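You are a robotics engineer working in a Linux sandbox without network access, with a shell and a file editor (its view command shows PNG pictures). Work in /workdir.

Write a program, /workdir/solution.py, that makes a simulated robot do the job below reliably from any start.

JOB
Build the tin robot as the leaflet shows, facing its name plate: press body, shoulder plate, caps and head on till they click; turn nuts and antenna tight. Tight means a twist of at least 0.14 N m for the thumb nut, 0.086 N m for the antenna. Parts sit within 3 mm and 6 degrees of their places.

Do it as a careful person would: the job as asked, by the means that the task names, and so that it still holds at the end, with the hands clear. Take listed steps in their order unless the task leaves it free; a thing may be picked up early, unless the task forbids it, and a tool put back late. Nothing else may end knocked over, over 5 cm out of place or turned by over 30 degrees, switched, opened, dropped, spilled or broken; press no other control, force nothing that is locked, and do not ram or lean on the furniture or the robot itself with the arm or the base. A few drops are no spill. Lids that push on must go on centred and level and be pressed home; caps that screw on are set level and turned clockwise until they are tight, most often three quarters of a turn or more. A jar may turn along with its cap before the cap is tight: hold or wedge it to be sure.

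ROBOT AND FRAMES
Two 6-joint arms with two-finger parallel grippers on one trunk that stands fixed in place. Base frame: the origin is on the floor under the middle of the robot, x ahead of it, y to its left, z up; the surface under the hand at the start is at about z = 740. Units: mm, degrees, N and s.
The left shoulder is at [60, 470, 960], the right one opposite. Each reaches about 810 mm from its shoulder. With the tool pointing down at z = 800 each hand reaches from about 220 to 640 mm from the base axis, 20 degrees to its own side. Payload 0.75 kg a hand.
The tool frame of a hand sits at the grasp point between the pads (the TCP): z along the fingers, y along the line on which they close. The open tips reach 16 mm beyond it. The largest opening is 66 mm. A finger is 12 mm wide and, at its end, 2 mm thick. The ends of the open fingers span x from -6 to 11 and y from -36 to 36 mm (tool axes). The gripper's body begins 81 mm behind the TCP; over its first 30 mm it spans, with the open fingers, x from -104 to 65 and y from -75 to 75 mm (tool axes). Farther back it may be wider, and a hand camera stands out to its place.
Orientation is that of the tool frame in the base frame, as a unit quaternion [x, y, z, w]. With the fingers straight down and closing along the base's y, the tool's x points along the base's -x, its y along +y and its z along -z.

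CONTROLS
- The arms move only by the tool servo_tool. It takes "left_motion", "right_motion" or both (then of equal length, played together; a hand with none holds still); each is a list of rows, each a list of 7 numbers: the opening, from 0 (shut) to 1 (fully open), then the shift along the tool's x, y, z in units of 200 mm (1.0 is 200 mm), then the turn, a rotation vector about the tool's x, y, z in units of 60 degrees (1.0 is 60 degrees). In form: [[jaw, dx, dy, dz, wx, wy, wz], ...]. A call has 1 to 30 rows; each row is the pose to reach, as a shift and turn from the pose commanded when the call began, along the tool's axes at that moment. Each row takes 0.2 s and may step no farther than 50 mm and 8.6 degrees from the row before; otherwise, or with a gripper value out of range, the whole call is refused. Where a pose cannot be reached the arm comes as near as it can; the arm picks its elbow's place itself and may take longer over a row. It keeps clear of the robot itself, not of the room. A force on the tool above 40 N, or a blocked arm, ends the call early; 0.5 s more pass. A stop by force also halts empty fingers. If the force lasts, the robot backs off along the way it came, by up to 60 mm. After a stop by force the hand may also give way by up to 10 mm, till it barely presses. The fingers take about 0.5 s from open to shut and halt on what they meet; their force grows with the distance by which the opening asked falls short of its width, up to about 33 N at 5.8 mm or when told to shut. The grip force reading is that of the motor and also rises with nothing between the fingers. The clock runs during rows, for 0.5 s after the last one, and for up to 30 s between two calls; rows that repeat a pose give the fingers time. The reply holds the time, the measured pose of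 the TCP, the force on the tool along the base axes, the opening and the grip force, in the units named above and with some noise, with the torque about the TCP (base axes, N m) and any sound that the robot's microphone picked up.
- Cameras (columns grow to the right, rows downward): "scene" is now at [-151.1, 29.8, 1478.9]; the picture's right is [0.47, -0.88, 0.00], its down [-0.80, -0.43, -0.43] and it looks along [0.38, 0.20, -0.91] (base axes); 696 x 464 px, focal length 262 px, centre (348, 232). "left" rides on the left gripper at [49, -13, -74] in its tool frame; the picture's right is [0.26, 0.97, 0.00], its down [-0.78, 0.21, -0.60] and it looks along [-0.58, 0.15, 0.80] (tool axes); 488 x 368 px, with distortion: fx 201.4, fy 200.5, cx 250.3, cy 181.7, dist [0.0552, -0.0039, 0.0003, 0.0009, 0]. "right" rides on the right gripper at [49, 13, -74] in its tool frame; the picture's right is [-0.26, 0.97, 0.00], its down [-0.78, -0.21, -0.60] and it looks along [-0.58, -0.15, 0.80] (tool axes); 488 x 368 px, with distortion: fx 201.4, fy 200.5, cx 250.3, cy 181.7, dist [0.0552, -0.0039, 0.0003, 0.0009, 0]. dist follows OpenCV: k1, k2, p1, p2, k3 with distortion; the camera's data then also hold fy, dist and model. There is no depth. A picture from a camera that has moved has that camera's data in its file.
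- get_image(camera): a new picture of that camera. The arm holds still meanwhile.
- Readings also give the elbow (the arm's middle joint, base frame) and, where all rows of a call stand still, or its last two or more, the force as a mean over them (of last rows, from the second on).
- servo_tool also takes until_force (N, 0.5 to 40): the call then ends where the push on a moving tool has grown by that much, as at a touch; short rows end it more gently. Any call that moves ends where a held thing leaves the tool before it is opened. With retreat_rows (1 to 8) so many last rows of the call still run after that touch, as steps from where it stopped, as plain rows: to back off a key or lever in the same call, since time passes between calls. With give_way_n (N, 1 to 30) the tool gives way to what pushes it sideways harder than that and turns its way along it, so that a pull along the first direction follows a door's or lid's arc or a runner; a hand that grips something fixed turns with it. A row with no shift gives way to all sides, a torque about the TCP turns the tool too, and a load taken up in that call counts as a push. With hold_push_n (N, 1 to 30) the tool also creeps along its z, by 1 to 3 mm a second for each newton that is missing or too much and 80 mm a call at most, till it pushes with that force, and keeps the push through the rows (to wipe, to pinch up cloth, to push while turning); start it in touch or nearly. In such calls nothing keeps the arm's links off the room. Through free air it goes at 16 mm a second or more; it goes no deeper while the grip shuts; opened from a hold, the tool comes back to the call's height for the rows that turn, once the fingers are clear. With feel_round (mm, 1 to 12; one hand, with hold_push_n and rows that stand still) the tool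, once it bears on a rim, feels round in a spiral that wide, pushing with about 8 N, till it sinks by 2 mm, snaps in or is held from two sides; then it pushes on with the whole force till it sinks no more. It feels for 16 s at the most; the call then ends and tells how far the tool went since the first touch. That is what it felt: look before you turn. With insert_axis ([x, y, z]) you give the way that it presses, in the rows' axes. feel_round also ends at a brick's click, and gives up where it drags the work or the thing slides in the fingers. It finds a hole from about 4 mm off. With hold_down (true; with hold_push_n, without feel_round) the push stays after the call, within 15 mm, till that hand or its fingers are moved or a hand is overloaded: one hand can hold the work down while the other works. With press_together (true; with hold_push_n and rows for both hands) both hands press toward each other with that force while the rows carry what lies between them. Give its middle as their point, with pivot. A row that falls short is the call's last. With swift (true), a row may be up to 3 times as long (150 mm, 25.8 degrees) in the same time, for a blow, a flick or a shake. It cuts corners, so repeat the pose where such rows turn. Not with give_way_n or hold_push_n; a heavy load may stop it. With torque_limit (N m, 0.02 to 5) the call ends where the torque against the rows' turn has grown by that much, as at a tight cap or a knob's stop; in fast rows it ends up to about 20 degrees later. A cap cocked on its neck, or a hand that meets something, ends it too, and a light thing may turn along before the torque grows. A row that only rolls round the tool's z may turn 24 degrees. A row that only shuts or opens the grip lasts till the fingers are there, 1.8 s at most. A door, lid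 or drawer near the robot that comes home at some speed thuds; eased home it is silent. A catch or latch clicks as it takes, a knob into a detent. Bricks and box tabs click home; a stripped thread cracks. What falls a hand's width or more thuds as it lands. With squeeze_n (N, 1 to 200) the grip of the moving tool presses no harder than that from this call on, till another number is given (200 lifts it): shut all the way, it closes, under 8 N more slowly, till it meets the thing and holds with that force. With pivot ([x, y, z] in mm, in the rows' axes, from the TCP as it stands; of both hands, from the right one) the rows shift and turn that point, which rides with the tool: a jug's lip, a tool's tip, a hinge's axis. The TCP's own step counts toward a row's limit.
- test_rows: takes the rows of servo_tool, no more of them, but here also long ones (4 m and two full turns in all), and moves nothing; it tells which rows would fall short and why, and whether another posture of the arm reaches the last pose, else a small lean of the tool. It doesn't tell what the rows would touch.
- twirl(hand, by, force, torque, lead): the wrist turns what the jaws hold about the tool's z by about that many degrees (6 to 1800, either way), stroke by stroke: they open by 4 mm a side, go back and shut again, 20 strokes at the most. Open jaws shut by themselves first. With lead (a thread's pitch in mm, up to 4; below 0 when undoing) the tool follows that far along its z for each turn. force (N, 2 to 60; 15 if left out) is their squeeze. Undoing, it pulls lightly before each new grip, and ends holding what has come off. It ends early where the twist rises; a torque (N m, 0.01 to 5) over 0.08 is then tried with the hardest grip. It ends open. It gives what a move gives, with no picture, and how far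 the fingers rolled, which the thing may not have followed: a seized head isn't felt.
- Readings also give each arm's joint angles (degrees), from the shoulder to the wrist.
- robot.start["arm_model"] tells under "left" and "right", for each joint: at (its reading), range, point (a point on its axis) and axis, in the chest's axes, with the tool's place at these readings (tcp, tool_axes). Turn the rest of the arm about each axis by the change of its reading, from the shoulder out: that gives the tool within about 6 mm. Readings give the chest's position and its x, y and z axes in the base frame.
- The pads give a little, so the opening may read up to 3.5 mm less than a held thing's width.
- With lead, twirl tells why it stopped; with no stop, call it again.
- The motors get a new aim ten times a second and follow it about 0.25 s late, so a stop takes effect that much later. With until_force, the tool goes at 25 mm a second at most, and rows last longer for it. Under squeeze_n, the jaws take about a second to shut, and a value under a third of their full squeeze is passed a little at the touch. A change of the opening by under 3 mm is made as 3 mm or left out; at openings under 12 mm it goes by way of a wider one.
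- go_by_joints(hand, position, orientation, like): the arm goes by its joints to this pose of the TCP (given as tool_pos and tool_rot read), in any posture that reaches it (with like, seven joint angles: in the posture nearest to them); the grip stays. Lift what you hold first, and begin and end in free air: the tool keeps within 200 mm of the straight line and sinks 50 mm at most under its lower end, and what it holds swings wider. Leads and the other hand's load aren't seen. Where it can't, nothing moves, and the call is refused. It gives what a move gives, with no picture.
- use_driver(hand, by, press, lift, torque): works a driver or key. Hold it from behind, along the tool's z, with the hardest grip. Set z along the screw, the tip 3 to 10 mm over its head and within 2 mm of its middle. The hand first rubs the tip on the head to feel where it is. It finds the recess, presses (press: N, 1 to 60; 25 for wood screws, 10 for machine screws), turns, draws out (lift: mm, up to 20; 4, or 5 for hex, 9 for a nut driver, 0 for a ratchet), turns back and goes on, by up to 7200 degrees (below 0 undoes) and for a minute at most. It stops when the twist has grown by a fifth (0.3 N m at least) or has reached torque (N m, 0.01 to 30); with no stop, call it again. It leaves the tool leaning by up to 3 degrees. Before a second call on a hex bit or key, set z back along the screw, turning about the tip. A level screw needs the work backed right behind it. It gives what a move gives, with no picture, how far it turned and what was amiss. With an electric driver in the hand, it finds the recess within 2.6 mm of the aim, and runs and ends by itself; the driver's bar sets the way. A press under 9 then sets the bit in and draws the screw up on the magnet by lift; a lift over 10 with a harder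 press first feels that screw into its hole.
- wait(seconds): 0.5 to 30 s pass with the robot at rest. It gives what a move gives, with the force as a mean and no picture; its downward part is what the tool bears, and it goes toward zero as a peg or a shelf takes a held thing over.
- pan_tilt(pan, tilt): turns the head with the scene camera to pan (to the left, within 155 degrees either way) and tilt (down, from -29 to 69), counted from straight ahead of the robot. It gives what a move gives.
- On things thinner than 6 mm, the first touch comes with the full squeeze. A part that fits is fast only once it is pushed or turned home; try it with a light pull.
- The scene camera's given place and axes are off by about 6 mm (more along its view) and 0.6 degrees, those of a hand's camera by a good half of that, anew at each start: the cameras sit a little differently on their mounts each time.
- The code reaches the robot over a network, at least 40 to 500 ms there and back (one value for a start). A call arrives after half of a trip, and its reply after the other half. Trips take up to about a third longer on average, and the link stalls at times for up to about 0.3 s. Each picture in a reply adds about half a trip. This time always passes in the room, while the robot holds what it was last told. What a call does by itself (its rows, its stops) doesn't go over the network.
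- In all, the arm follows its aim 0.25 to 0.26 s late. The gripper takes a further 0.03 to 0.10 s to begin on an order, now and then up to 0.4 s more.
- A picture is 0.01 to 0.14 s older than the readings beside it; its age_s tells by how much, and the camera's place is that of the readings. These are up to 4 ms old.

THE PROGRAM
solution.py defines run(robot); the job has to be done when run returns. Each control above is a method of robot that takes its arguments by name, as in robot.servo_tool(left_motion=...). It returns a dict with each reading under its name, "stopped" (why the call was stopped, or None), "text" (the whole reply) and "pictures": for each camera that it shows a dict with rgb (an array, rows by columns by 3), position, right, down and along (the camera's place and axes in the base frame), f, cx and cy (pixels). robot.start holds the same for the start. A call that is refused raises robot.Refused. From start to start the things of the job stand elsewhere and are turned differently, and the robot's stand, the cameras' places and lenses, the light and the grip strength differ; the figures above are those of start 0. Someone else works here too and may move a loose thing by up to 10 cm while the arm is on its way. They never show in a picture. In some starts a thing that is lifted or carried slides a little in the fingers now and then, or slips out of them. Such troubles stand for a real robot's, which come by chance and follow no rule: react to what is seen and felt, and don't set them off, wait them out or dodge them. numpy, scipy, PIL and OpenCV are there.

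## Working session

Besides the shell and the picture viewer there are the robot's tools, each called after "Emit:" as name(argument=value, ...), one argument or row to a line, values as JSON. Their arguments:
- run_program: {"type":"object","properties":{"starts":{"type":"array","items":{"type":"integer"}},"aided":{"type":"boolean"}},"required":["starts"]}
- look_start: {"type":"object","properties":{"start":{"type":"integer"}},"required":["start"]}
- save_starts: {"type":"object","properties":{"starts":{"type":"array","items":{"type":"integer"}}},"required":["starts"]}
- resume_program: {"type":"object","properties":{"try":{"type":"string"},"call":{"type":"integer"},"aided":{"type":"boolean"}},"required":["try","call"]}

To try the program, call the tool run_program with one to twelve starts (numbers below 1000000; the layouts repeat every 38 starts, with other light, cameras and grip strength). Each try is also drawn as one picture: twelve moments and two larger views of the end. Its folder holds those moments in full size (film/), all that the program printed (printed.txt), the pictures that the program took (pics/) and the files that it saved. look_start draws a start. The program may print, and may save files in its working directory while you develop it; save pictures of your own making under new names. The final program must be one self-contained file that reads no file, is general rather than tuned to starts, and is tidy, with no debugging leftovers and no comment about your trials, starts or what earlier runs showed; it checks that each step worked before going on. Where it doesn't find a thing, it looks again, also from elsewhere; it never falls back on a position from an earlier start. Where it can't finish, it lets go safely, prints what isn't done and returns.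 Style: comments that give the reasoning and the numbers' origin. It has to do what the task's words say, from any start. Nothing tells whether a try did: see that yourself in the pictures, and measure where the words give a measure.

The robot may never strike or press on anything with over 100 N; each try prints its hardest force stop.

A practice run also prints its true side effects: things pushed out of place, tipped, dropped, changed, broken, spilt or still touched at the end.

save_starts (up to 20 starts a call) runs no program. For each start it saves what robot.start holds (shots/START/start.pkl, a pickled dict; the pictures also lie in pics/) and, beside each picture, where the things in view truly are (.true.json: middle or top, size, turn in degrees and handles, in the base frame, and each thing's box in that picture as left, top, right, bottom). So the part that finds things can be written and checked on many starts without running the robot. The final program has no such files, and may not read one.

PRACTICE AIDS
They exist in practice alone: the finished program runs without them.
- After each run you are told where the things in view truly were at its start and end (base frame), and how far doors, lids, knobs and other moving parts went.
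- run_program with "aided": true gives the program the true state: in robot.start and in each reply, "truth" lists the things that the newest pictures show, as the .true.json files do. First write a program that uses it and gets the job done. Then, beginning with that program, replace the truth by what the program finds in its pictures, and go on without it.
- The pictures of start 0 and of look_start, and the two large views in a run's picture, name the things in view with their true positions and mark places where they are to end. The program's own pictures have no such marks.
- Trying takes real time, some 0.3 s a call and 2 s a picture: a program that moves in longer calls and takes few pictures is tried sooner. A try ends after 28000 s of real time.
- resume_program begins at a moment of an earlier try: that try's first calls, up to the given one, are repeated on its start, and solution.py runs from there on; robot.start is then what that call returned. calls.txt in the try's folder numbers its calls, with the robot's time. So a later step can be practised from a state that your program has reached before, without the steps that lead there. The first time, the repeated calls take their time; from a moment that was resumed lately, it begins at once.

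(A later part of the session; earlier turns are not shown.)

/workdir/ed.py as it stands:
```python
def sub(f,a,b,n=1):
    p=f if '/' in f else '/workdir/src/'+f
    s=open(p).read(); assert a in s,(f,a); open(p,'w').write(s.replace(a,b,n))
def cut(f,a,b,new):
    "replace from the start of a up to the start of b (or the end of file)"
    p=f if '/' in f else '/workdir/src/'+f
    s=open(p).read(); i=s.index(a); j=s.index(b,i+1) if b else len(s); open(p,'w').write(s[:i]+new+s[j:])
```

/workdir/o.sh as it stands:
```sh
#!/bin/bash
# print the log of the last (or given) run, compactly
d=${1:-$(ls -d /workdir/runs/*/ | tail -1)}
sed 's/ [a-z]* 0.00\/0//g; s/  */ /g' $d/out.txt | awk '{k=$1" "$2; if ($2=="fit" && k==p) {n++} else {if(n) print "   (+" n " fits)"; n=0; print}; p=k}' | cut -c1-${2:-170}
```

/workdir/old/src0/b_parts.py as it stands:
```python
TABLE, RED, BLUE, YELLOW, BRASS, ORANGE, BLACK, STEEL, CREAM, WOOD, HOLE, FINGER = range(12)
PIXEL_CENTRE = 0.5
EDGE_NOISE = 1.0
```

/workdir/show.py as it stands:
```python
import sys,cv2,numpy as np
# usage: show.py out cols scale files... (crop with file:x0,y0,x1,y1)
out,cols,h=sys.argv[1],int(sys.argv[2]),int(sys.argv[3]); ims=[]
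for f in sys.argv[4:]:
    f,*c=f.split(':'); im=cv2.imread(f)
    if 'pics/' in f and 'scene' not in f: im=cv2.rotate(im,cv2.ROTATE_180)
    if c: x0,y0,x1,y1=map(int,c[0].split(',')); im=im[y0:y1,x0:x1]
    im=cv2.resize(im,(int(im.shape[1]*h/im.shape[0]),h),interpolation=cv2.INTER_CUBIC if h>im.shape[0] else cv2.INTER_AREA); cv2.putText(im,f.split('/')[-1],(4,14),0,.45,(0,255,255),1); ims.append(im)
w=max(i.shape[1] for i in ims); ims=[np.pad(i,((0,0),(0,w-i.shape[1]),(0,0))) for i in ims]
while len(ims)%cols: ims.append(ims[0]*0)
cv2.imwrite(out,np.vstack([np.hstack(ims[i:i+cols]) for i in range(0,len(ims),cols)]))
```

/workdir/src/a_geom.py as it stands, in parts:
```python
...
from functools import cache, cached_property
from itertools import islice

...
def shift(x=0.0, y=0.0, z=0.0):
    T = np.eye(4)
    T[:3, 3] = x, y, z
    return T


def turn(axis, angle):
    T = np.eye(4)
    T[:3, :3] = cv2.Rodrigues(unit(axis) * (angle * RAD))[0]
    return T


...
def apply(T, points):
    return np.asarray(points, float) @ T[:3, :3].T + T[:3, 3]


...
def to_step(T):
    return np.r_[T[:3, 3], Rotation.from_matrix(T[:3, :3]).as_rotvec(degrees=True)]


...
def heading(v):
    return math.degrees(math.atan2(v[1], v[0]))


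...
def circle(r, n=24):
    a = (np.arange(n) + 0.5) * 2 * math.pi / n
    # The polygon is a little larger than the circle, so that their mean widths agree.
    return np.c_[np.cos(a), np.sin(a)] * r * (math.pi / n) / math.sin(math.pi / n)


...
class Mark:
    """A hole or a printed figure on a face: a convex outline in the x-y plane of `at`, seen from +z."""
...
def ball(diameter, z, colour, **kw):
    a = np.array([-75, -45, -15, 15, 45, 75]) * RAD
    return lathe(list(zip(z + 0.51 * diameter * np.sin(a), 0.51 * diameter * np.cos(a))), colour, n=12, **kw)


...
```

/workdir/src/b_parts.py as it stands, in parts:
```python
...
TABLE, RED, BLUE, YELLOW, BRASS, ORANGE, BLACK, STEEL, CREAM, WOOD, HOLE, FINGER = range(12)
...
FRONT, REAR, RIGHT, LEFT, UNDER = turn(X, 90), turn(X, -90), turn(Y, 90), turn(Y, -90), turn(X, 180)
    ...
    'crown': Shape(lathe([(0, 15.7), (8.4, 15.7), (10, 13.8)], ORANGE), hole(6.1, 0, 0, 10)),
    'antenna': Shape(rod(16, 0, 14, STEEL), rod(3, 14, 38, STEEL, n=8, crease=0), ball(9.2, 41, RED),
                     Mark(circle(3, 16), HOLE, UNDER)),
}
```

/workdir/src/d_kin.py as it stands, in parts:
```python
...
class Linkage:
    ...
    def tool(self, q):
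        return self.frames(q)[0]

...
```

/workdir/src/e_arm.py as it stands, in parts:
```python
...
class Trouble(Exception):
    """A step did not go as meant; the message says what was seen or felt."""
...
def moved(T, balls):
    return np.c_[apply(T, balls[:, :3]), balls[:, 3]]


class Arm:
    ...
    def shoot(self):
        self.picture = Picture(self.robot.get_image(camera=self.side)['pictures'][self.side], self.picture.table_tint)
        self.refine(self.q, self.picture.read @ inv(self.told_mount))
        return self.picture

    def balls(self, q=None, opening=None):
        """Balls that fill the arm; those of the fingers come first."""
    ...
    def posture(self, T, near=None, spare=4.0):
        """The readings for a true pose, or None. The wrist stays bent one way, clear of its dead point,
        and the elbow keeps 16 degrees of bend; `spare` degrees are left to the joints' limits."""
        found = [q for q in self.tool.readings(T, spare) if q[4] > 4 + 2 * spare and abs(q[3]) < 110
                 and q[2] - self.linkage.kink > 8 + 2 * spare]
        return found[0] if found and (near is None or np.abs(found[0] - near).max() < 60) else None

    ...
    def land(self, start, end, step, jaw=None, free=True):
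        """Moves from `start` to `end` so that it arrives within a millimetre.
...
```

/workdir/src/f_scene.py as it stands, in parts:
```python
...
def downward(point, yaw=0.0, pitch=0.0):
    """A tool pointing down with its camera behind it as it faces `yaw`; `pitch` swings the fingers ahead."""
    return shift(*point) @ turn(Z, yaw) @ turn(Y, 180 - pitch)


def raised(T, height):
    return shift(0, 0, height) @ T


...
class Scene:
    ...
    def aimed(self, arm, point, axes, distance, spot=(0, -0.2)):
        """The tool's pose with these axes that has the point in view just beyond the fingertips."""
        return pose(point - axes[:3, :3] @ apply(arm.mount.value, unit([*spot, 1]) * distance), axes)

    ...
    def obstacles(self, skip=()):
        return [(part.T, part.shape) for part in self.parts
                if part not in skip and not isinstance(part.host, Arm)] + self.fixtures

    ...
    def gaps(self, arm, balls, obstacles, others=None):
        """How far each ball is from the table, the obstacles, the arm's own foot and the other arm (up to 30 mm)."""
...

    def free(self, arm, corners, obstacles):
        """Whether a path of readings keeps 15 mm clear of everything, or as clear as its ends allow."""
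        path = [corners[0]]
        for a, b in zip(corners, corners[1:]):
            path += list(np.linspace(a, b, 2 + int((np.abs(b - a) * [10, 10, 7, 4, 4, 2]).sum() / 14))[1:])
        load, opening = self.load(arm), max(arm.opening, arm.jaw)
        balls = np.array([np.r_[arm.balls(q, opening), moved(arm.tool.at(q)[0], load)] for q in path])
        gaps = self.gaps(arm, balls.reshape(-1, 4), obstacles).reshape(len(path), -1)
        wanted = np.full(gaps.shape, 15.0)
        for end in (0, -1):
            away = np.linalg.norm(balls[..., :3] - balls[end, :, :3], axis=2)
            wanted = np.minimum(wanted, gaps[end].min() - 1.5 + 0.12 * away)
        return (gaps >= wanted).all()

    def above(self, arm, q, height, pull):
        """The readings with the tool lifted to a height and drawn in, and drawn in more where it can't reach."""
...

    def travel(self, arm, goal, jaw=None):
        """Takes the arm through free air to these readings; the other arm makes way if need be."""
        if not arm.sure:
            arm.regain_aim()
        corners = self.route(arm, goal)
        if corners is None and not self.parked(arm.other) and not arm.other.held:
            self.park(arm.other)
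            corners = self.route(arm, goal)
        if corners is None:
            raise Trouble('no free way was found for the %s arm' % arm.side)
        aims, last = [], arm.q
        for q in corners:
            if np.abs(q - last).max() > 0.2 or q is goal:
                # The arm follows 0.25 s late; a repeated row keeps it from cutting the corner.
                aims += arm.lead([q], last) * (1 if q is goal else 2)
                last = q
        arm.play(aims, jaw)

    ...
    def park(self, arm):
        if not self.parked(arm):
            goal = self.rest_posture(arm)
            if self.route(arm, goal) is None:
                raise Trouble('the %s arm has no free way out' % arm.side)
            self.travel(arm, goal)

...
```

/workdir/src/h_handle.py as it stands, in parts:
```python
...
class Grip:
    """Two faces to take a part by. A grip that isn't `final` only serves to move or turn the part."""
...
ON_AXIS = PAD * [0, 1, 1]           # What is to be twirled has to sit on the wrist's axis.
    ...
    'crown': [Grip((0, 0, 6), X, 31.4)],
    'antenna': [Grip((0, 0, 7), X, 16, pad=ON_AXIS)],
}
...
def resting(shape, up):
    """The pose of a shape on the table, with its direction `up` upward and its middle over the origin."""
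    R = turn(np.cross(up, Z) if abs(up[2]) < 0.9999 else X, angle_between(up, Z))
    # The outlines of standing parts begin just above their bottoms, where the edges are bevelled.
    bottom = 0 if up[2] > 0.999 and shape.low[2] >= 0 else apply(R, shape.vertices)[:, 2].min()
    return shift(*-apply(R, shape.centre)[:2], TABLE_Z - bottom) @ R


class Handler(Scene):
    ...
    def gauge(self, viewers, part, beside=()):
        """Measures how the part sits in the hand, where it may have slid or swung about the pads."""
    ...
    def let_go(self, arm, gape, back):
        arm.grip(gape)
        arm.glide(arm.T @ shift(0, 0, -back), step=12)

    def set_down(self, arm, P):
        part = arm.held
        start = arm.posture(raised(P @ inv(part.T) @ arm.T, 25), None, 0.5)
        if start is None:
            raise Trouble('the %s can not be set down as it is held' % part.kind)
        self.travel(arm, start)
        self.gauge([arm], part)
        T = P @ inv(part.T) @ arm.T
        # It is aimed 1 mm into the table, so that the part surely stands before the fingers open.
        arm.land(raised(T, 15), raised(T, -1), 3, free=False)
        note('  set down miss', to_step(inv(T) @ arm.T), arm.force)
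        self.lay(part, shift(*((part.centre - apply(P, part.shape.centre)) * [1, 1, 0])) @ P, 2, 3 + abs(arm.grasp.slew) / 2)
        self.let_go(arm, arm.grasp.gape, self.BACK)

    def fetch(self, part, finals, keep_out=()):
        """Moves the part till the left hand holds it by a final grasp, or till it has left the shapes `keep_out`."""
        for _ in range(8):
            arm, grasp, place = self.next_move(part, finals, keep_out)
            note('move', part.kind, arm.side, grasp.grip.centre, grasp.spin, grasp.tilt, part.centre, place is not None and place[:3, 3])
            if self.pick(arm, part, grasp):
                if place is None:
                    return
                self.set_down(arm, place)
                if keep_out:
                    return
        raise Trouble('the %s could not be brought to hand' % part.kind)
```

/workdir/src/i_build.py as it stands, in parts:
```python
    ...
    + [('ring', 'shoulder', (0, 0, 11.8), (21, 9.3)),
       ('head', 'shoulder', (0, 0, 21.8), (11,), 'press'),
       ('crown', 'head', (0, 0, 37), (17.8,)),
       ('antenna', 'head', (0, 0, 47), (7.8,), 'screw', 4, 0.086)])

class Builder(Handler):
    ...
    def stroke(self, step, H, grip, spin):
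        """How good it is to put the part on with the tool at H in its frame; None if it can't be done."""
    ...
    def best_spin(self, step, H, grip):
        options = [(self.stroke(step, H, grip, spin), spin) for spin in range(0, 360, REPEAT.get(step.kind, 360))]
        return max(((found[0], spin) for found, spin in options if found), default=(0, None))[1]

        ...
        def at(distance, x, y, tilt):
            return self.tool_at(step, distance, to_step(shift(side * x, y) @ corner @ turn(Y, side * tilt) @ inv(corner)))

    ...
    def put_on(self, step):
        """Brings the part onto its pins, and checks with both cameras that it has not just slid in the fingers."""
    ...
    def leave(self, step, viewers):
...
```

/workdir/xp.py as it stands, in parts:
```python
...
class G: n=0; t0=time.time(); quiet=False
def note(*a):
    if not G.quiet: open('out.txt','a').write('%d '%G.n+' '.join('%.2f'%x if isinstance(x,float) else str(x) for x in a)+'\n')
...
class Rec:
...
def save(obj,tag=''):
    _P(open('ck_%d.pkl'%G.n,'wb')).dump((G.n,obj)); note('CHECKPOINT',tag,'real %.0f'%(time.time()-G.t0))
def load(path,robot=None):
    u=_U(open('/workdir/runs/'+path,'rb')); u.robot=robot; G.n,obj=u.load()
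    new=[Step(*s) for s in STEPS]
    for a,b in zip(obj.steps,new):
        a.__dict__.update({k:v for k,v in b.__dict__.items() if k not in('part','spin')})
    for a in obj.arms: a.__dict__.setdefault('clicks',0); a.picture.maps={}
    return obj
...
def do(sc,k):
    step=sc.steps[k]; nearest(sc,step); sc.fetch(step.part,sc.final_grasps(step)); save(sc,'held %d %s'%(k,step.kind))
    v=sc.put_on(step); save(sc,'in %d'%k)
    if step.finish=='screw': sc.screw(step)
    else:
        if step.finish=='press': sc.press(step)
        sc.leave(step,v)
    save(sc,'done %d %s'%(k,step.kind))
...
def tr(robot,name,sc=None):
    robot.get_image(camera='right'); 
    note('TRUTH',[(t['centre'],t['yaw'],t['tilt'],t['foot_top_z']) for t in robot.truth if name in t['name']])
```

Emit:
resume_program(
  try="039_start4",
  call=703,
  aided=true,
)

```text
start 4: the program crashed; ended at 1506 s after 39 calls; force stops 0; side effects: tin lamp is still touched; picture: runs/040_start4/film.png
truly, at the start (base frame, mm): robot stand middle [473.0, 48.0, 790.0], turned 89.0 degrees; robot foot middle [609.0, 535.0, 748.0], turned 17.0 degrees; robot leg middle [460.0, 176.0, 763.0], turned -55.0 degrees; robot foot middle [472.0, 274.0, 748.0], turned 100.0 degrees; robot leg middle [596.0, 176.0, 763.0], turned -75.0 degrees; hip plate middle [346.0, 111.0, 745.0], turned -47.0 degrees; spring motor middle [315.0, 293.0, 757.0], turned 157.0 degrees; chest panel middle [631.0, 401.0, 761.0], turned -84.0 degrees; winding key middle [639.0, 328.0, 763.0], turned -84.0 degrees; robot arm middle [423.0, -224.0, 748.0], turned -83.0 degrees; robot arm middle [579.0, 4.0, 748.0], turned -1.0 degrees; neck ring middle [418.0, -162.0, 745.0], turned -12.0 degrees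; crown disc middle [647.0, 157.0, 745.0], turned -103.0 degrees; thumb nut middle [406.0, 301.0, 747.0], turned 54.0 degrees; thumb nut middle [534.0, 212.0, 747.0], turned -36.0 degrees; robot body middle [440.0, 504.0, 768.0], turned 105.0 degrees
truly, at the end (base frame, mm): robot stand middle [366.0, 178.0, 790.0], turned 78.0 degrees; robot foot middle [377.0, 198.0, 764.0], turned 78.0 degrees; robot leg middle [356.0, 158.0, 795.0], turned -109.0 degrees; robot foot middle [367.0, 155.0, 764.0], turned 78.0 degrees; robot leg middle [365.0, 201.0, 795.0], turned -132.0 degrees; hip plate middle [361.0, 179.0, 823.0], turned -102.0 degrees; robot arm middle [403.0, 222.0, 909.0], turned 77.0 degrees; robot arm middle [383.0, 122.0, 909.0], turned 78.0 degrees; crown disc middle [517.0, 222.0, 778.0], turned 140.0 degrees; robot body middle [361.0, 179.0, 859.0], turned 78.0 degrees; shoulder plate middle [361.0, 179.0, 907.0], turned 78.0 degrees; shoulder cap middle [351.0, 129.0, 925.0], turned 49.0 degrees; shoulder cap middle [371.0, 229.0, 925.0], turned 145.0 degrees; robot head middle [361.0, 179.0, 939.0], turned 78.0 degrees; antenna middle [596.0, -112.0, 747.0], turned -21.0 degrees; slotted parts holder middle [636.0, 362.0, 753.0], turned -83.0 degrees
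Traceback (most recent call last):
  File "solution.py", line 7, in run
    do(sc,k); tr(robot,n)
    ~~^^^^^^
  File "/workdir/xp.py", line 82, in do
    v=sc.put_on(step); save(sc,'in %d'%k)
  File "/workdir/src/i_build.py", line 298, in put_on
    viewers = self.approach(step)
  File "/workdir/src/i_build.py", line 261, in approach
    self.travel(arm, self.stroke(step, H, arm.grasp.grip, step.spin)[1])
    ~~~~~~~~~~~^^^^^^^^^^^^^^^^^^^^^^^^^^^^^^^^^^^^^^^^^^^^^^^^^^^^^^^^^
  File "/workdir/src/f_scene.py", line 192, in travel
    raise Trouble('no free way was found for the %s arm' % arm.side)
dev.Trouble: no free way was found for the left arm
```

```bash
cd /workdir; ./o.sh "" 130
```

```text
706 fit l head 0.80/179 shoulder 0.83/53 stand 0.83/36 arm 0.13/1 arm 0.66/37 cap 0.85/22 jump 1.1
706 in hand [-1.54 0.13 2.25 0.37 0.25 0.34] 41.10
710 fit lr head 0.80/255 shoulder 0.81/155 stand 0.85/73 hip 0.84/62 arm 0.82/19 arm 0.71/68 ring 0.59/30 body 0.86/64 cap 0.84/51
710 in hand [-1.61 0.15 2.42 0.49 0.33 0.4 ] 41.10
710 lined up 16.67 [-0.62 1.7 0. 0.43 0.18 0.19] [0.17 0.19 0.25 0.25 0.24 0.22]
712 peck depth 3.7 push 8.4 [-0.19 -0.76 0. -0.35 -0.02 -0.06] [0. 0. 0.]
713 slid -1.50 5.49 [-0.14 -0.9 0. -0.58 0.04 -0.16] 14.80
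715 fit lr head 0.77/257 shoulder 0.81/144 stand 0.84/74 hip 0.82/63 arm 0.85/16 arm 0.69/73 ring 0.40/10 body 0.86/65 cap 0.85/52
715 in hand [-1.51 0.2 2.51 0.59 0.06 0.49] 41.10
715 in place 5.43 [-0.46 0.03 0. -0.39 -0.18 -0.03]
715 CHECKPOINT in real 597
716 press 14 4.70 [ 0.17 -0.29 0. -0.51 -0.07 -0.3 ] [ 0.8 0.2 18.9]
717 >> servo_tool heard: snap
717 press 21 0.92 [ 0.31 -0.36 0. -0.17 -0.21 -0.3 ] [ 2. 1.2 19.2]
722 fit lr head 0.78/238 shoulder 0.80/162 stand 0.85/69 hip 0.83/63 arm 0.81/27 arm 0.71/76 ring 0.62/10 body 0.86/65 cap 0.85/57
722 placed head 0.78 1.17 [-0.15 0.13 0. -0.08 -0.28 -0.27]
723 CHECKPOINT done 17 real 625
724 TRUTH [([361.0, 179.0, 939.0], 78.0, 0, [911.0, 968.0])]
724 move crown left [0. 0. 6.] 165 -30 [647. 157. 745.] [515. 225. 740.]
726 fit l crown 0.84/59 jump 0.4
727 grasp miss [-0.14 -0.51 -0.16 -0.22 0.13 -0.1 ] [-9.5 5.2 1.5] [ 0.07 0.08 -0.06 0.05 -0.03 -0.01]
730 fit l crown 0.83/59 jump 0.7
730 in hand [-0.22 -1.16 -1.99 -1.25 0.29 0.03] 29.90
732 fit l crown 0.85/59 jump 0.5
732 in hand [-0.12 -1.02 -2. -0.76 -0.06 -0.09] 29.90
733 set down miss [ 0.09 0.19 -0.68 -0.2 -0.21 -0.15] [-8.7 3.6 2.9]
735 move crown left [0. 0. 6.] 345 0 [515.43 225.03 745. ] False
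738 fit l crown 0.82/58 jump 0.1
739 grasp miss [ 0.03 0.57 1.02 -0.22 0.22 0.04] [-0.6 0.1 2.2] [ 0.05 0.15 -0.11 0.08 0.05 -0.06]
742 fit l crown 0.83/60 jump 0.5
742 in hand [-0.03 0.15 1.17 0.37 -0.05 0.05] 29.90
742 CHECKPOINT held 18 crown real 667
```

```bash
cd /workdir; python - <<'E'
from ed import *
sub('i_build.py',"('head', 'shoulder', (0, 0, 21.8), (11,), 'press')","('head', 'shoulder', (0, 0, 22.8), (10,), 'press')")
E
cat > t.py <<'E'
from xp import *
class Fake:
    start=pickle.load(open('shots/4/start.pkl','rb')); Refused=KeyError
G.quiet=True
sc=load('040_start4/ck_742.pkl',Fake); L=sc.left; step=sc.steps[18]
H=inv(step.part.T)@L.T; spin=sc.best_spin(step,H,L.grasp.grip); goal=sc.stroke(step,H,L.grasp.grip,spin)[1]
print(L.q,goal,L.linkage.hand,L.linkage.upper,L.linkage.fore,L.linkage.shoulder,L.tool.at(goal)[0][:3,3]); obs=sc.obstacles()
for h,p in [(h,p) for p in (0,100) for h in (910,970,1040,1120)]:
    c=[L.q,sc.above(L,L.q,h,p),sc.above(L,goal,h,p),goal]
    print(h,p,[L.tool.at(q)[0][:3,3] for q in c],[sc.free(L,c[i:i+2],obs) for i in range(3)])
print(sc.gaps(L,L.balls(goal),obs).min(),sc.gaps(L,L.balls(L.q),obs).min())
E
python t.py
```

```text
[28.01 44.2  74.5   1.36 59.53 63.08] [ 44.68  11.85  85.46   0.7   81.   -41.69] 199.74255931072878 305.8404486002464 299.95442987227244 [ 60. 470. 960.] [ 360.16  176.11 1003.76]
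910 0 [array([517.69, 224.44, 789.56]), array([517.69, 224.44, 910.  ]), array([ 360.16,  176.11, 1003.76]), array([ 360.16,  176.11, 1003.76])] [np.False_, np.False_, np.True_]
970 0 [array([517.69, 224.44, 789.56]), array([517.69, 224.44, 970.  ]), array([ 360.16,  176.11, 1003.76]), array([ 360.16,  176.11, 1003.76])] [np.False_, np.True_, np.True_]
1040 0 [array([517.69, 224.44, 789.56]), array([ 517.69,  224.44, 1040.  ]), array([ 360.16,  176.11, 1040.  ]), array([ 360.16,  176.11, 1003.76])] [np.False_, np.True_, np.True_]
1120 0 [array([517.69, 224.44, 789.56]), array([ 491.26,  238.63, 1120.  ]), array([ 360.16,  176.11, 1120.  ]), array([ 360.16,  176.11, 1003.76])] [np.False_, np.True_, np.True_]
910 100 [array([517.69, 224.44, 789.56]), array([429.57, 271.72, 910.  ]), array([ 288.71,  246.07, 1003.76]), array([ 360.16,  176.11, 1003.76])] [np.False_, np.False_, np.True_]
970 100 [array([517.69, 224.44, 789.56]), array([429.57, 271.72, 970.  ]), array([ 288.71,  246.07, 1003.76]), array([ 360.16,  176.11, 1003.76])] [np.False_, np.True_, np.True_]
1040 100 [array([517.69, 224.44, 789.56]), array([ 429.57,  271.72, 1040.  ]), array([ 288.71,  246.07, 1040.  ]), array([ 360.16,  176.11, 1003.76])] [np.False_, np.True_, np.True_]
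1120 100 [array([517.69, 224.44, 789.56]), array([ 429.57,  271.72, 1120.  ]), array([ 288.71,  246.07, 1120.  ]), array([ 360.16,  176.11, 1003.76])] [np.False_, np.True_, np.True_]
20.724795042988983 17.142796866191055
```

```bash
cd /workdir; python - <<'E'
from ed import *
cut('f_scene.py',"    def free(self, arm, corners, obstacles):","    def travel(self",'''    def free(self, arm, corners, obstacles, margin, ends=(0, -1)):
        """Whether a path of readings keeps the margin clear of everything, or as much as its given ends allow."""
        path = [corners[0]]
        for a, b in zip(corners, corners[1:]):
            path += list(np.linspace(a, b, 2 + int((np.abs(b - a) * [10, 10, 7, 4, 4, 2]).sum() / 14))[1:])
        load, opening = self.load(arm), max(arm.opening, arm.jaw)
        balls = np.array([np.r_[arm.balls(q, opening), moved(arm.tool.at(q)[0], load)] for q in path])
        gaps = self.gaps(arm, balls.reshape(-1, 4), obstacles).reshape(len(path), -1)
        wanted = np.full(gaps.shape, margin)
        for end in ends:
            away = np.linalg.norm(balls[..., :3] - balls[end, :, :3], axis=2)
            wanted = np.minimum(wanted, gaps[end].min() - 1.5 + 0.12 * away)
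        return (gaps >= wanted).all()

    def exits(self, arm, q, height, obstacles, margin):
        """Yields free ways from q up to a height: straight up, toward the shoulder or out to a side."""
        T = arm.tool.at(q)[0]
        inward = heading(arm.linkage.shoulder - T[:3, 3])
        for angle, length in ((0, 0), (0, 50), (90, 60), (-90, 60), (180, 60), (0, 120), (60, 130), (-60, 130), (0, 220)):
            aside = shift(*(turn(Z, inward + angle)[:3, 0] * length))
            low, top = (arm.posture(aside @ raised(T, max(z - T[2, 3], 0)), q, 1.0) for z in (0, height))
            for way in ([q, top], [q, low, top]):
                if all(p is not None for p in way) and self.free(arm, way, obstacles, margin, [0]):
                    yield way
                    break

    def route(self, arm, goal):
        """The lowest free path: a part that slips has the least way to fall."""
        obstacles = self.obstacles()
        for margin in (15.0, 7.0):
            if self.free(arm, [arm.q, goal], obstacles, margin):
                return [goal]
            for height in (815, 860, 910, 970, 1040, 1120):
                ups, downs = (list(islice(self.exits(arm, q, height, obstacles, margin), 3)) for q in (arm.q, goal))
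                for up, down in product(ups, downs):
                    if self.free(arm, [up[-1], down[-1]], obstacles, margin):
                        return up[1:] + down[::-1]
        return None

''')
sub('a_geom.py',"from itertools import islice","from itertools import islice, product")
E
cat > solution.py <<'E'
import sys; sys.path.insert(0,'/workdir')
from xp import *
def run(robot):
    robot=Rec(robot); sc=load('040_start4/ck_742.pkl',robot); L,R=sc.arms
    step=sc.steps[18]; v=sc.put_on(step); save(sc,'in'); sc.leave(step,v); save(sc,'done 18'); tr(robot,'crown')
    for k,n in ((19,'antenna'),):
        do(sc,k); tr(robot,n)
    sc.park(L); robot.get_image(camera='scene')
E
```

```text
(no output)
```

Emit:
resume_program(
  try="040_start4",
  call=742,
  aided=true,
)

```text
start 4: the program crashed; ended at 1562 s after 28 calls; force stops 0; side effects: tin antenna is still touched; picture: runs/041_start4/film.png
truly, at the start (base frame, mm): robot stand middle [473.0, 48.0, 790.0], turned 89.0 degrees; robot foot middle [609.0, 535.0, 748.0], turned 17.0 degrees; robot leg middle [460.0, 176.0, 763.0], turned -55.0 degrees; robot foot middle [472.0, 274.0, 748.0], turned 100.0 degrees; robot leg middle [596.0, 176.0, 763.0], turned -75.0 degrees; hip plate middle [346.0, 111.0, 745.0], turned -47.0 degrees; spring motor middle [315.0, 293.0, 757.0], turned 157.0 degrees; chest panel middle [631.0, 401.0, 761.0], turned -84.0 degrees; winding key middle [639.0, 328.0, 763.0], turned -84.0 degrees; robot arm middle [423.0, -224.0, 748.0], turned -83.0 degrees; robot arm middle [579.0, 4.0, 748.0], turned -1.0 degrees; neck ring middle [418.0, -162.0, 745.0], turned -12.0 degrees; crown disc middle [647.0, 157.0, 745.0], turned -103.0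 degrees; thumb nut middle [406.0, 301.0, 747.0], turned 54.0 degrees; thumb nut middle [534.0, 212.0, 747.0], turned -36.0 degrees; robot body middle [440.0, 504.0, 768.0], turned 105.0 degrees
truly, at the end (base frame, mm): robot stand middle [366.0, 178.0, 790.0], turned 78.0 degrees; robot foot middle [377.0, 198.0, 764.0], turned 78.0 degrees; robot leg middle [356.0, 158.0, 795.0], turned -109.0 degrees; robot foot middle [367.0, 155.0, 764.0], turned 78.0 degrees; robot leg middle [365.0, 201.0, 795.0], turned -132.0 degrees; hip plate middle [361.0, 179.0, 823.0], turned -102.0 degrees; winding key middle [365.0, 215.0, 869.0], turned 78.0 degrees; robot arm middle [404.0, 222.0, 909.0], turned 77.0 degrees; robot arm middle [383.0, 122.0, 909.0], turned 78.0 degrees; crown disc middle [361.0, 178.0, 954.0], turned 19.0 degrees; robot body middle [361.0, 179.0, 859.0], turned 78.0 degrees; shoulder plate middle [361.0, 179.0, 907.0], turned 78.0 degrees; shoulder cap middle [351.0, 129.0, 925.0], turned 49.0 degrees; shoulder cap middle [371.0, 229.0, 925.0], turned 145.0 degrees; robot head middle [361.0, 179.0, 939.0], turned 78.0 degrees; antenna middle [346.0, 5.0, 774.0], turned -110.0 degrees
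Traceback (most recent call last):
  File "solution.py", line 7, in run
    do(sc,k); tr(robot,n)
    ~~^^^^^^
  File "/workdir/xp.py", line 81, in do
    step=sc.steps[k]; nearest(sc,step); sc.fetch(step.part,sc.final_grasps(step)); save(sc,'held %d %s'%(k,step.kind))
                                        ~~~~~~~~^^^^^^^^^^^^^^^^^^^^^^^^^^^^^^^^^
  File "/workdir/src/h_handle.py", line 310, in fetch
    self.set_down(arm, place)
    ~~~~~~~~~~~~~^^^^^^^^^^^^
  File "/workdir/src/h_handle.py", line 297, in set_down
    arm.land(raised(T, 15), raised(T, -1), 3, free=False)
    ~~~~~~~~^^^^^^^^^^^^^^^^^^^^^^^^^^^^^^^^^^^^^^^^^^^^^
  File "/workdir/src/e_arm.py", line 196, in land
    path = self.line([start, end], step, self.q)
  File "/workdir/src/e_arm.py", line 123, in line
    raise Trouble('a straight move is out of reach of the %s arm' % self.side)
dev.Trouble: a straight move is out of reach of the right arm
```

```bash
cd /workdir; ./o.sh "" 150
```

```text
744 fit l crown 0.84/61 head 0.77/55 arm 0.68/51 arm 0.20/2 body 0.84/31 shoulder 0.84/67 cap 0.27/2 cap 0.86/26 jump 1.5
744 in hand [-0.1 0.24 1.21 0.73 0.46 0.05] 29.90
748 fit lr crown 0.80/78 head 0.78/143 arm 0.68/58 arm 0.76/53 ring 0.43/4 body 0.84/54 shoulder 0.81/129 cap 0.86/32 cap 0.86/38 jump 1.7
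748 in hand [-0.12 0.26 1.14 1.35 0.59 0.05] 29.90
748 lined up 23.20 [-1.09 -0.91 0. 0.52 -0.41 -0. ] [0.24 0.28 0.38 0.99 0.95 1.05]
749 peck depth -1.1 push 12.6 [-0.55 -2.01 0. -0.26 0.24 -0.02] [0. 0. 0.]
750 peck depth -0.6 push 11.9 [-0.57 -0.31 0. -0.56 0.16 0.05] [0.27 0.8 0. ]
751 scrub 0.50 depth 0.5 push 0.2 [-0.02 -0.26 0. -0.14 0.03 0.22] [-4.5 6.1 0.2]
752 scrub 1.00 depth 4.1 push -1.4 [-0.12 -0.58 0. 0.17 -0.17 0.54] [-6.7 5.9 -1.4]
753 slid -1.50 1.48 [ 0. -0.46 0. 0.22 -0.05 0.49] 10.90
755 fit lr crown 0.79/70 head 0.75/178 arm 0.67/71 arm 0.74/63 ring 0.33/4 body 0.84/54 shoulder 0.82/130 cap 0.86/38 cap 0.86/45 jump 3.0
755 in hand [-0.1 0.16 1.11 0.42 0.68 0.1 ] 29.90
755 in place 1.01 [-0.46 -0.98 0. -0.72 0.83 0.39]
755 CHECKPOINT in real 205
759 fit lr crown 0.81/82 head 0.78/167 arm 0.71/58 arm 0.75/66 ring 0.31/4 body 0.85/48 shoulder 0.82/151 cap 0.85/41 cap 0.85/31 jump 1.5
759 placed crown 0.81 0.83 [-0.52 -0.26 0. -0.22 -0.01 -0.17]
760 CHECKPOINT done 18 real 222
761 TRUTH [([361.0, 178.0, 954.0], 19.0, 1, [949.0, 960.0])]
761 move antenna right [0. 0. 7.] 0 -120 [ 594. -110. 747.95] [335.37 17.44 747.95]
764 fit r antenna 0.25/64 jump 1.6
764 SEEK antenna 0
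764 fit r antenna 0.46/59 jump 1.6
766 fit r antenna 0.44/67 jump 1.1
766 SEEK antenna 0
766 fit r antenna 0.43/64 jump 0.9
767 grasp miss [ 0.33 1.13 -0.19 0.12 -0.13 -0.3 ] [-7.8 -6.9 2.1] [ 0.27 -0. 0.04 -0.05 -0.05 0.11]
```

```bash
cd /workdir; d=runs/041_start4; ls $d/pics | tail -8; python show.py v/a.png 2 640 $d/ov_0764r.jpg $d/ov_0766r.jpg:250,250,750,686 $d/ov_0759r.jpg $d/ov_0759l.jpg
```

```text
845_right.json
845_right.png
847_right.json
847_right.png
850_right.json
850_right.png
852_right.json
852_right.png
```

View /workdir/v/a.png

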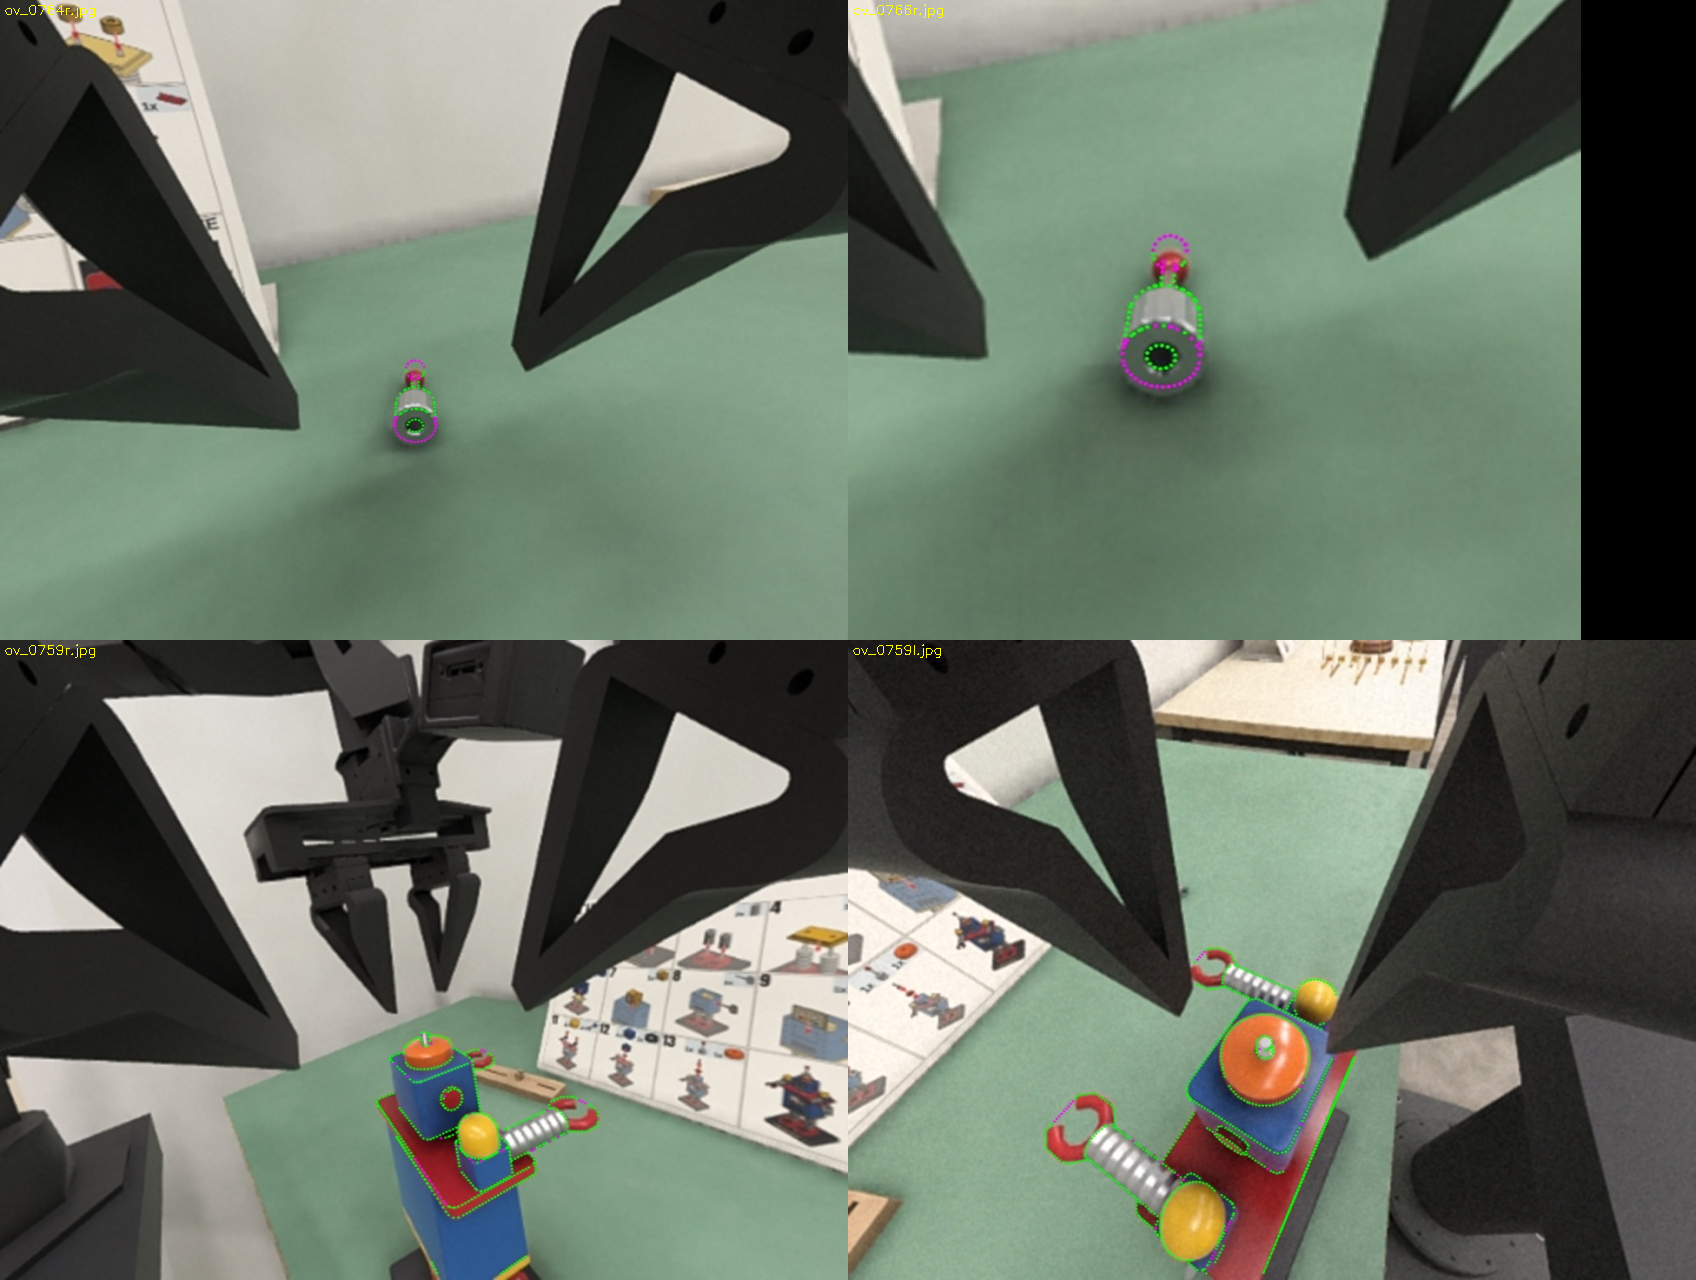

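```bash
cd /workdir; python - <<'E'
import json,glob,collections,numpy as np
D=collections.defaultdict(list)
for s in range(38):
    seen={}
    for c in ('scene','left','right'):
        for t in json.load(open(f'shots/{s}/pics/000_{c}.true.json'))['things']:
            seen[(t['name'],tuple(t['centre']))]=t
    for t in seen.values(): D[t['name']].append((s,t))
for k,v in D.items():
    P=np.array([t['centre'] for s,t in v]); r=np.minimum(np.hypot(P[:,0]-60,P[:,1]-470),np.hypot(P[:,0]-60,P[:,1]+470))
    print(k,len(v),v[0][1].get('size'),sorted({t['tilt'] for s,t in v}),P.min(0),P.max(0),'far',np.sort(r)[-4:].round())
print([t for s,t in D['antenna']][:3])
E
```

```text
robot stand 38 [130.0, 100.0, 100.0] [0] [342. -56. 790.] [561. 229. 790.] far [655. 655. 680. 683.]
robot foot 76 [32.0, 57.0, 16.0] [0] [ 253. -127.  748.] [740. 569. 748.] far [636. 660. 682. 684.]
robot leg 76 [24.0, 24.0, 46.0] [0] [ 200. -223.  763.] [675. 620. 763.] far [684. 710. 724. 743.]
hip plate 38 [80.0, 56.0, 11.0] [0] [265.  80. 745.] [587. 630. 745.] far [481. 502. 530. 579.]
spring motor 38 [36.0, 26.0, 34.0] [0] [218.  65. 757.] [705. 591. 757.] far [571. 604. 649. 660.]
chest panel 38 [56.0, 4.0, 35.0] [0] [453. 228. 761.] [646. 482. 761.] far [586. 589. 595. 596.]
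winding key 38 [68.0, 4.0, 38.0] [0] [463. 154. 763.] [654. 408. 763.] far [604. 608. 627. 628.]
robot arm 76 [33.0, 89.0, 16.0] [0] [ 256. -575.  748.] [681.  90. 748.] far [670. 698. 713. 732.]
neck ring 38 [30.0, 30.0, 10.0] [0] [ 278. -419.  745.] [651. 261. 745.] far [621. 653. 684. 705.]
crown disc 38 [32.0, 30.0, 10.0] [0] [ 251. -353.  745.] [695. 157. 745.] far [665. 681. 699. 701.]
thumb nut 75 [20.0, 20.0, 14.0] [0] [ 250. -175.  747.] [728. 606. 747.] far [691. 699. 702. 712.]
robot body 38 [80.0, 56.0, 72.0] [90] [ 317. -104.  768.] [686. 664. 768.] far [550. 557. 564. 646.]
shoulder plate 1 [124.0, 56.0, 36.0] [0] [337. 145. 758.] [337. 145. 758.] far [427.]
[]
```

```bash
cd /workdir; cat > solution.py <<'E'
import sys; sys.path.insert(0,'/workdir')
from xp import *
def run(robot):
    robot=Rec(robot); sc=load('041_start4/ck_760.pkl',robot); L,R=sc.arms
    sc.park(L)
    p=[p for p in sc.parts if p.kind=='antenna'][0]; f=heading(p.centre-R.linkage.shoulder); V=[]
    for yaw,pitch,d in ((0,20,150),(-50,35,150),(50,35,150),(-25,30,130),(25,30,130)):
        q=R.posture(sc.aimed(R,p.centre,downward(p.centre,f+yaw,pitch),d))
        if q is None: continue
        sc.travel(R,q,66); R.shoot(); V.append((R.T@R.mount.value,R.picture)); note([t for t in robot.truth if 'anten' in t['name']])
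    pickle.dump(V,open('views.pkl','wb'))
E
```

```text
(no output)
```

Emit:
resume_program(
  try="041_start4",
  call=760,
  aided=true,
)

```text
start 4: the program ran to its end; ended at 1567 s after 11 calls; force stops 0; side effects: none; picture: runs/042_start4/film.png
truly, at the start (base frame, mm): robot stand middle [473.0, 48.0, 790.0], turned 89.0 degrees; robot foot middle [609.0, 535.0, 748.0], turned 17.0 degrees; robot leg middle [460.0, 176.0, 763.0], turned -55.0 degrees; robot foot middle [472.0, 274.0, 748.0], turned 100.0 degrees; robot leg middle [596.0, 176.0, 763.0], turned -75.0 degrees; hip plate middle [346.0, 111.0, 745.0], turned -47.0 degrees; spring motor middle [315.0, 293.0, 757.0], turned 157.0 degrees; chest panel middle [631.0, 401.0, 761.0], turned -84.0 degrees; winding key middle [639.0, 328.0, 763.0], turned -84.0 degrees; robot arm middle [423.0, -224.0, 748.0], turned -83.0 degrees; robot arm middle [579.0, 4.0, 748.0], turned -1.0 degrees; neck ring middle [418.0, -162.0, 745.0], turned -12.0 degrees; crown disc middle [647.0, 157.0, 745.0], turned -103.0 degrees; thumb nut middle [406.0, 301.0, 747.0], turned 54.0 degrees; thumb nut middle [534.0, 212.0, 747.0], turned -36.0 degrees; robot body middle [440.0, 504.0, 768.0], turned 105.0 degrees
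truly, at the end (base frame, mm): robot stand middle [366.0, 178.0, 790.0], turned 78.0 degrees; robot foot middle [377.0, 198.0, 764.0], turned 78.0 degrees; robot leg middle [356.0, 158.0, 795.0], turned -109.0 degrees; robot foot middle [367.0, 155.0, 764.0], turned 78.0 degrees; robot leg middle [365.0, 201.0, 795.0], turned -132.0 degrees; hip plate middle [361.0, 179.0, 823.0], turned -102.0 degrees; robot arm middle [404.0, 222.0, 909.0], turned 77.0 degrees; robot arm middle [383.0, 122.0, 909.0], turned 78.0 degrees; crown disc middle [361.0, 178.0, 954.0], turned 19.0 degrees; robot body middle [361.0, 179.0, 859.0], turned 78.0 degrees; shoulder plate middle [361.0, 179.0, 907.0], turned 78.0 degrees; shoulder cap middle [351.0, 129.0, 925.0], turned 49.0 degrees; shoulder cap middle [371.0, 229.0, 925.0], turned 145.0 degrees; robot head middle [361.0, 179.0, 939.0], turned 78.0 degrees; antenna middle [596.0, -112.0, 747.0], turned -21.0 degrees; robot leaflet middle [791.0, 151.0, 873.0], turned -91.0 degrees
```

```bash
cd /workdir; ./o.sh "" 400; d=$(ls -d runs/*/ | tail -1); python show.py v/a.png 3 500 $(for f in $d/pics/*right.png; do echo $f:184,170,304,290; done)
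```

```text
763 [{'name': 'antenna', 'centre': [596.0, -112.0, 747.0], 'size': [18.0, 18.0, 46.0], 'yaw': -21.0, 'tilt': 98, 'foot_top_z': [735.0, 759.0]}]
765 [{'name': 'antenna', 'centre': [596.0, -112.0, 747.0], 'size': [18.0, 18.0, 46.0], 'yaw': -21.0, 'tilt': 98, 'foot_top_z': [735.0, 759.0]}]
767 [{'name': 'antenna', 'centre': [596.0, -112.0, 747.0], 'size': [18.0, 18.0, 46.0], 'yaw': -21.0, 'tilt': 98, 'foot_top_z': [735.0, 759.0]}]
769 [{'name': 'antenna', 'centre': [596.0, -112.0, 747.0], 'size': [18.0, 18.0, 46.0], 'yaw': -21.0, 'tilt': 98, 'foot_top_z': [735.0, 759.0]}]
771 [{'name': 'antenna', 'centre': [596.0, -112.0, 747.0], 'size': [18.0, 18.0, 46.0], 'yaw': -21.0, 'tilt': 98, 'foot_top_z': [735.0, 759.0]}]
```

View /workdir/v/a.png

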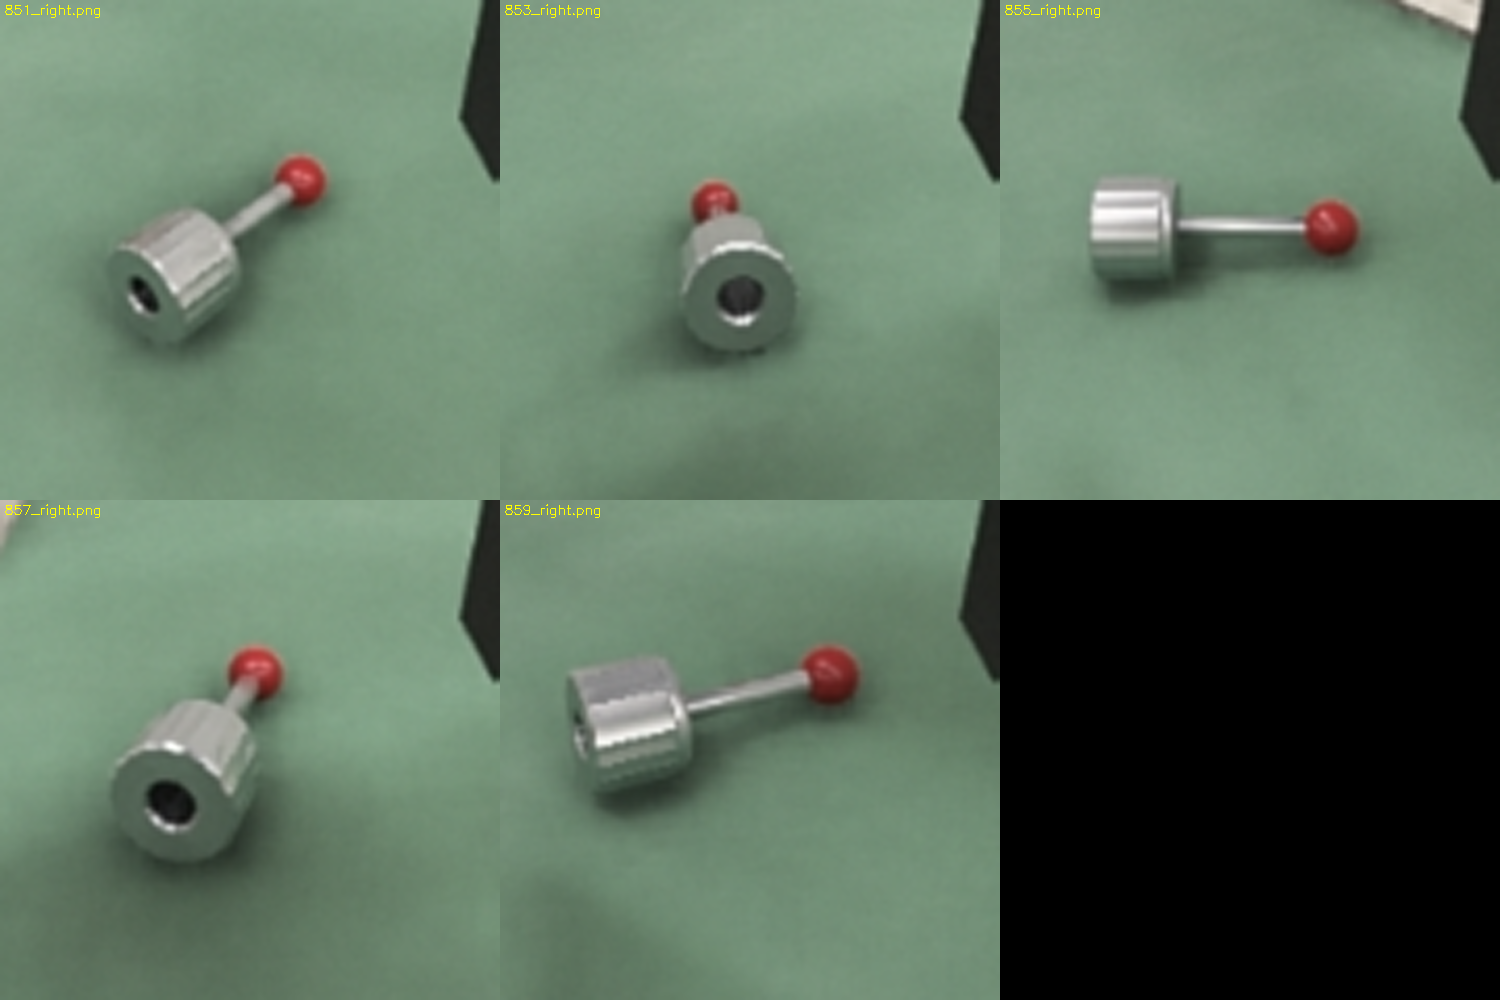

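```bash
cd /workdir; python - <<'E'
from ed import *
sub('b_parts.py',"""rod(16, 0, 14, STEEL), rod(3, 14, 38, STEEL, n=8, crease=0), ball(9.2, 41, RED),
                     Mark(circle(3, 16), HOLE, UNDER)),""","""rod(17.4, 0.3, 13.6, STEEL), rod(2.8, 13.6, 38, STEEL, n=8, crease=0), ball(9.4, 41, RED),
                     Mark(circle(3.3, 16), HOLE, UNDER)),""")
sub('h_handle.py',"Grip((0, 0, 7), X, 16, pad=ON_AXIS)","Grip((0, 0, 8.5), X, 17.4, pad=ON_AXIS)")
sub('i_build.py',"""('crown', 'head', (0, 0, 37), (17.8,)),
       ('antenna', 'head', (0, 0, 47), (7.8,), 'screw', 4, 0.086)""","""('crown', 'head', (0, 0, 37.6), (17.6,)),
       ('antenna', 'head', (0, 0, 47.8), (7.4,), 'screw', 4, 0.086)""")
cut('h_handle.py',"    def set_down(self, arm, P):","    def fetch(self",'''    def lowered(self, arm, P):
        """The part's pose P, turned about the upright so that the hand keeps the heading that was planned for it."""
        M = P @ arm.grasp.H @ inv(arm.T) @ arm.held.T @ inv(P)
        middle = shift(*apply(P, arm.held.shape.centre))
        return middle @ turn(Z, heading([M[0, 0] + M[1, 1], M[1, 0] - M[0, 1]])) @ inv(middle) @ P

    def set_down(self, arm, P):
        part = arm.held
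        start = arm.posture(raised(self.lowered(arm, P) @ inv(part.T) @ arm.T, 25), None, 0.5)
        if start is None:
            raise Trouble('the %s can not be set down as it is held' % part.kind)
        self.travel(arm, start)
        self.gauge([arm], part)
        P = self.lowered(arm, P)
        T = P @ inv(part.T) @ arm.T
        # It is aimed 1 mm into the table, so that the part surely stands before the fingers open.
        arm.land(raised(T, 15), raised(T, -1), 3, free=False)
        note('  set down miss', to_step(inv(T) @ arm.T), arm.force)
        self.lay(part, shift(*((part.centre - apply(P, part.shape.centre)) * [1, 1, 0])) @ P, 2, 3 + abs(arm.grasp.slew) / 2)
        self.let_go(arm, arm.grasp.gape, self.BACK)

''')
E
cat > solution.py <<'E'
import sys; sys.path.insert(0,'/workdir')
from xp import *
def run(robot):
    robot=Rec(robot); sc=load('041_start4/ck_760.pkl',robot); L,R=sc.arms
    p=[p for p in sc.parts if p.kind=='antenna'][0]
    sc.lay(p,shift(596,-112)@turn(Z,69)@resting(p.shape,np.array([0,math.cos(8*RAD),-math.sin(8*RAD)])))
    for k,n in ((19,'antenna'),):
        do(sc,k); tr(robot,n)
    sc.park(L); robot.get_image(camera='scene')
E
```

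```text
(no output)
```

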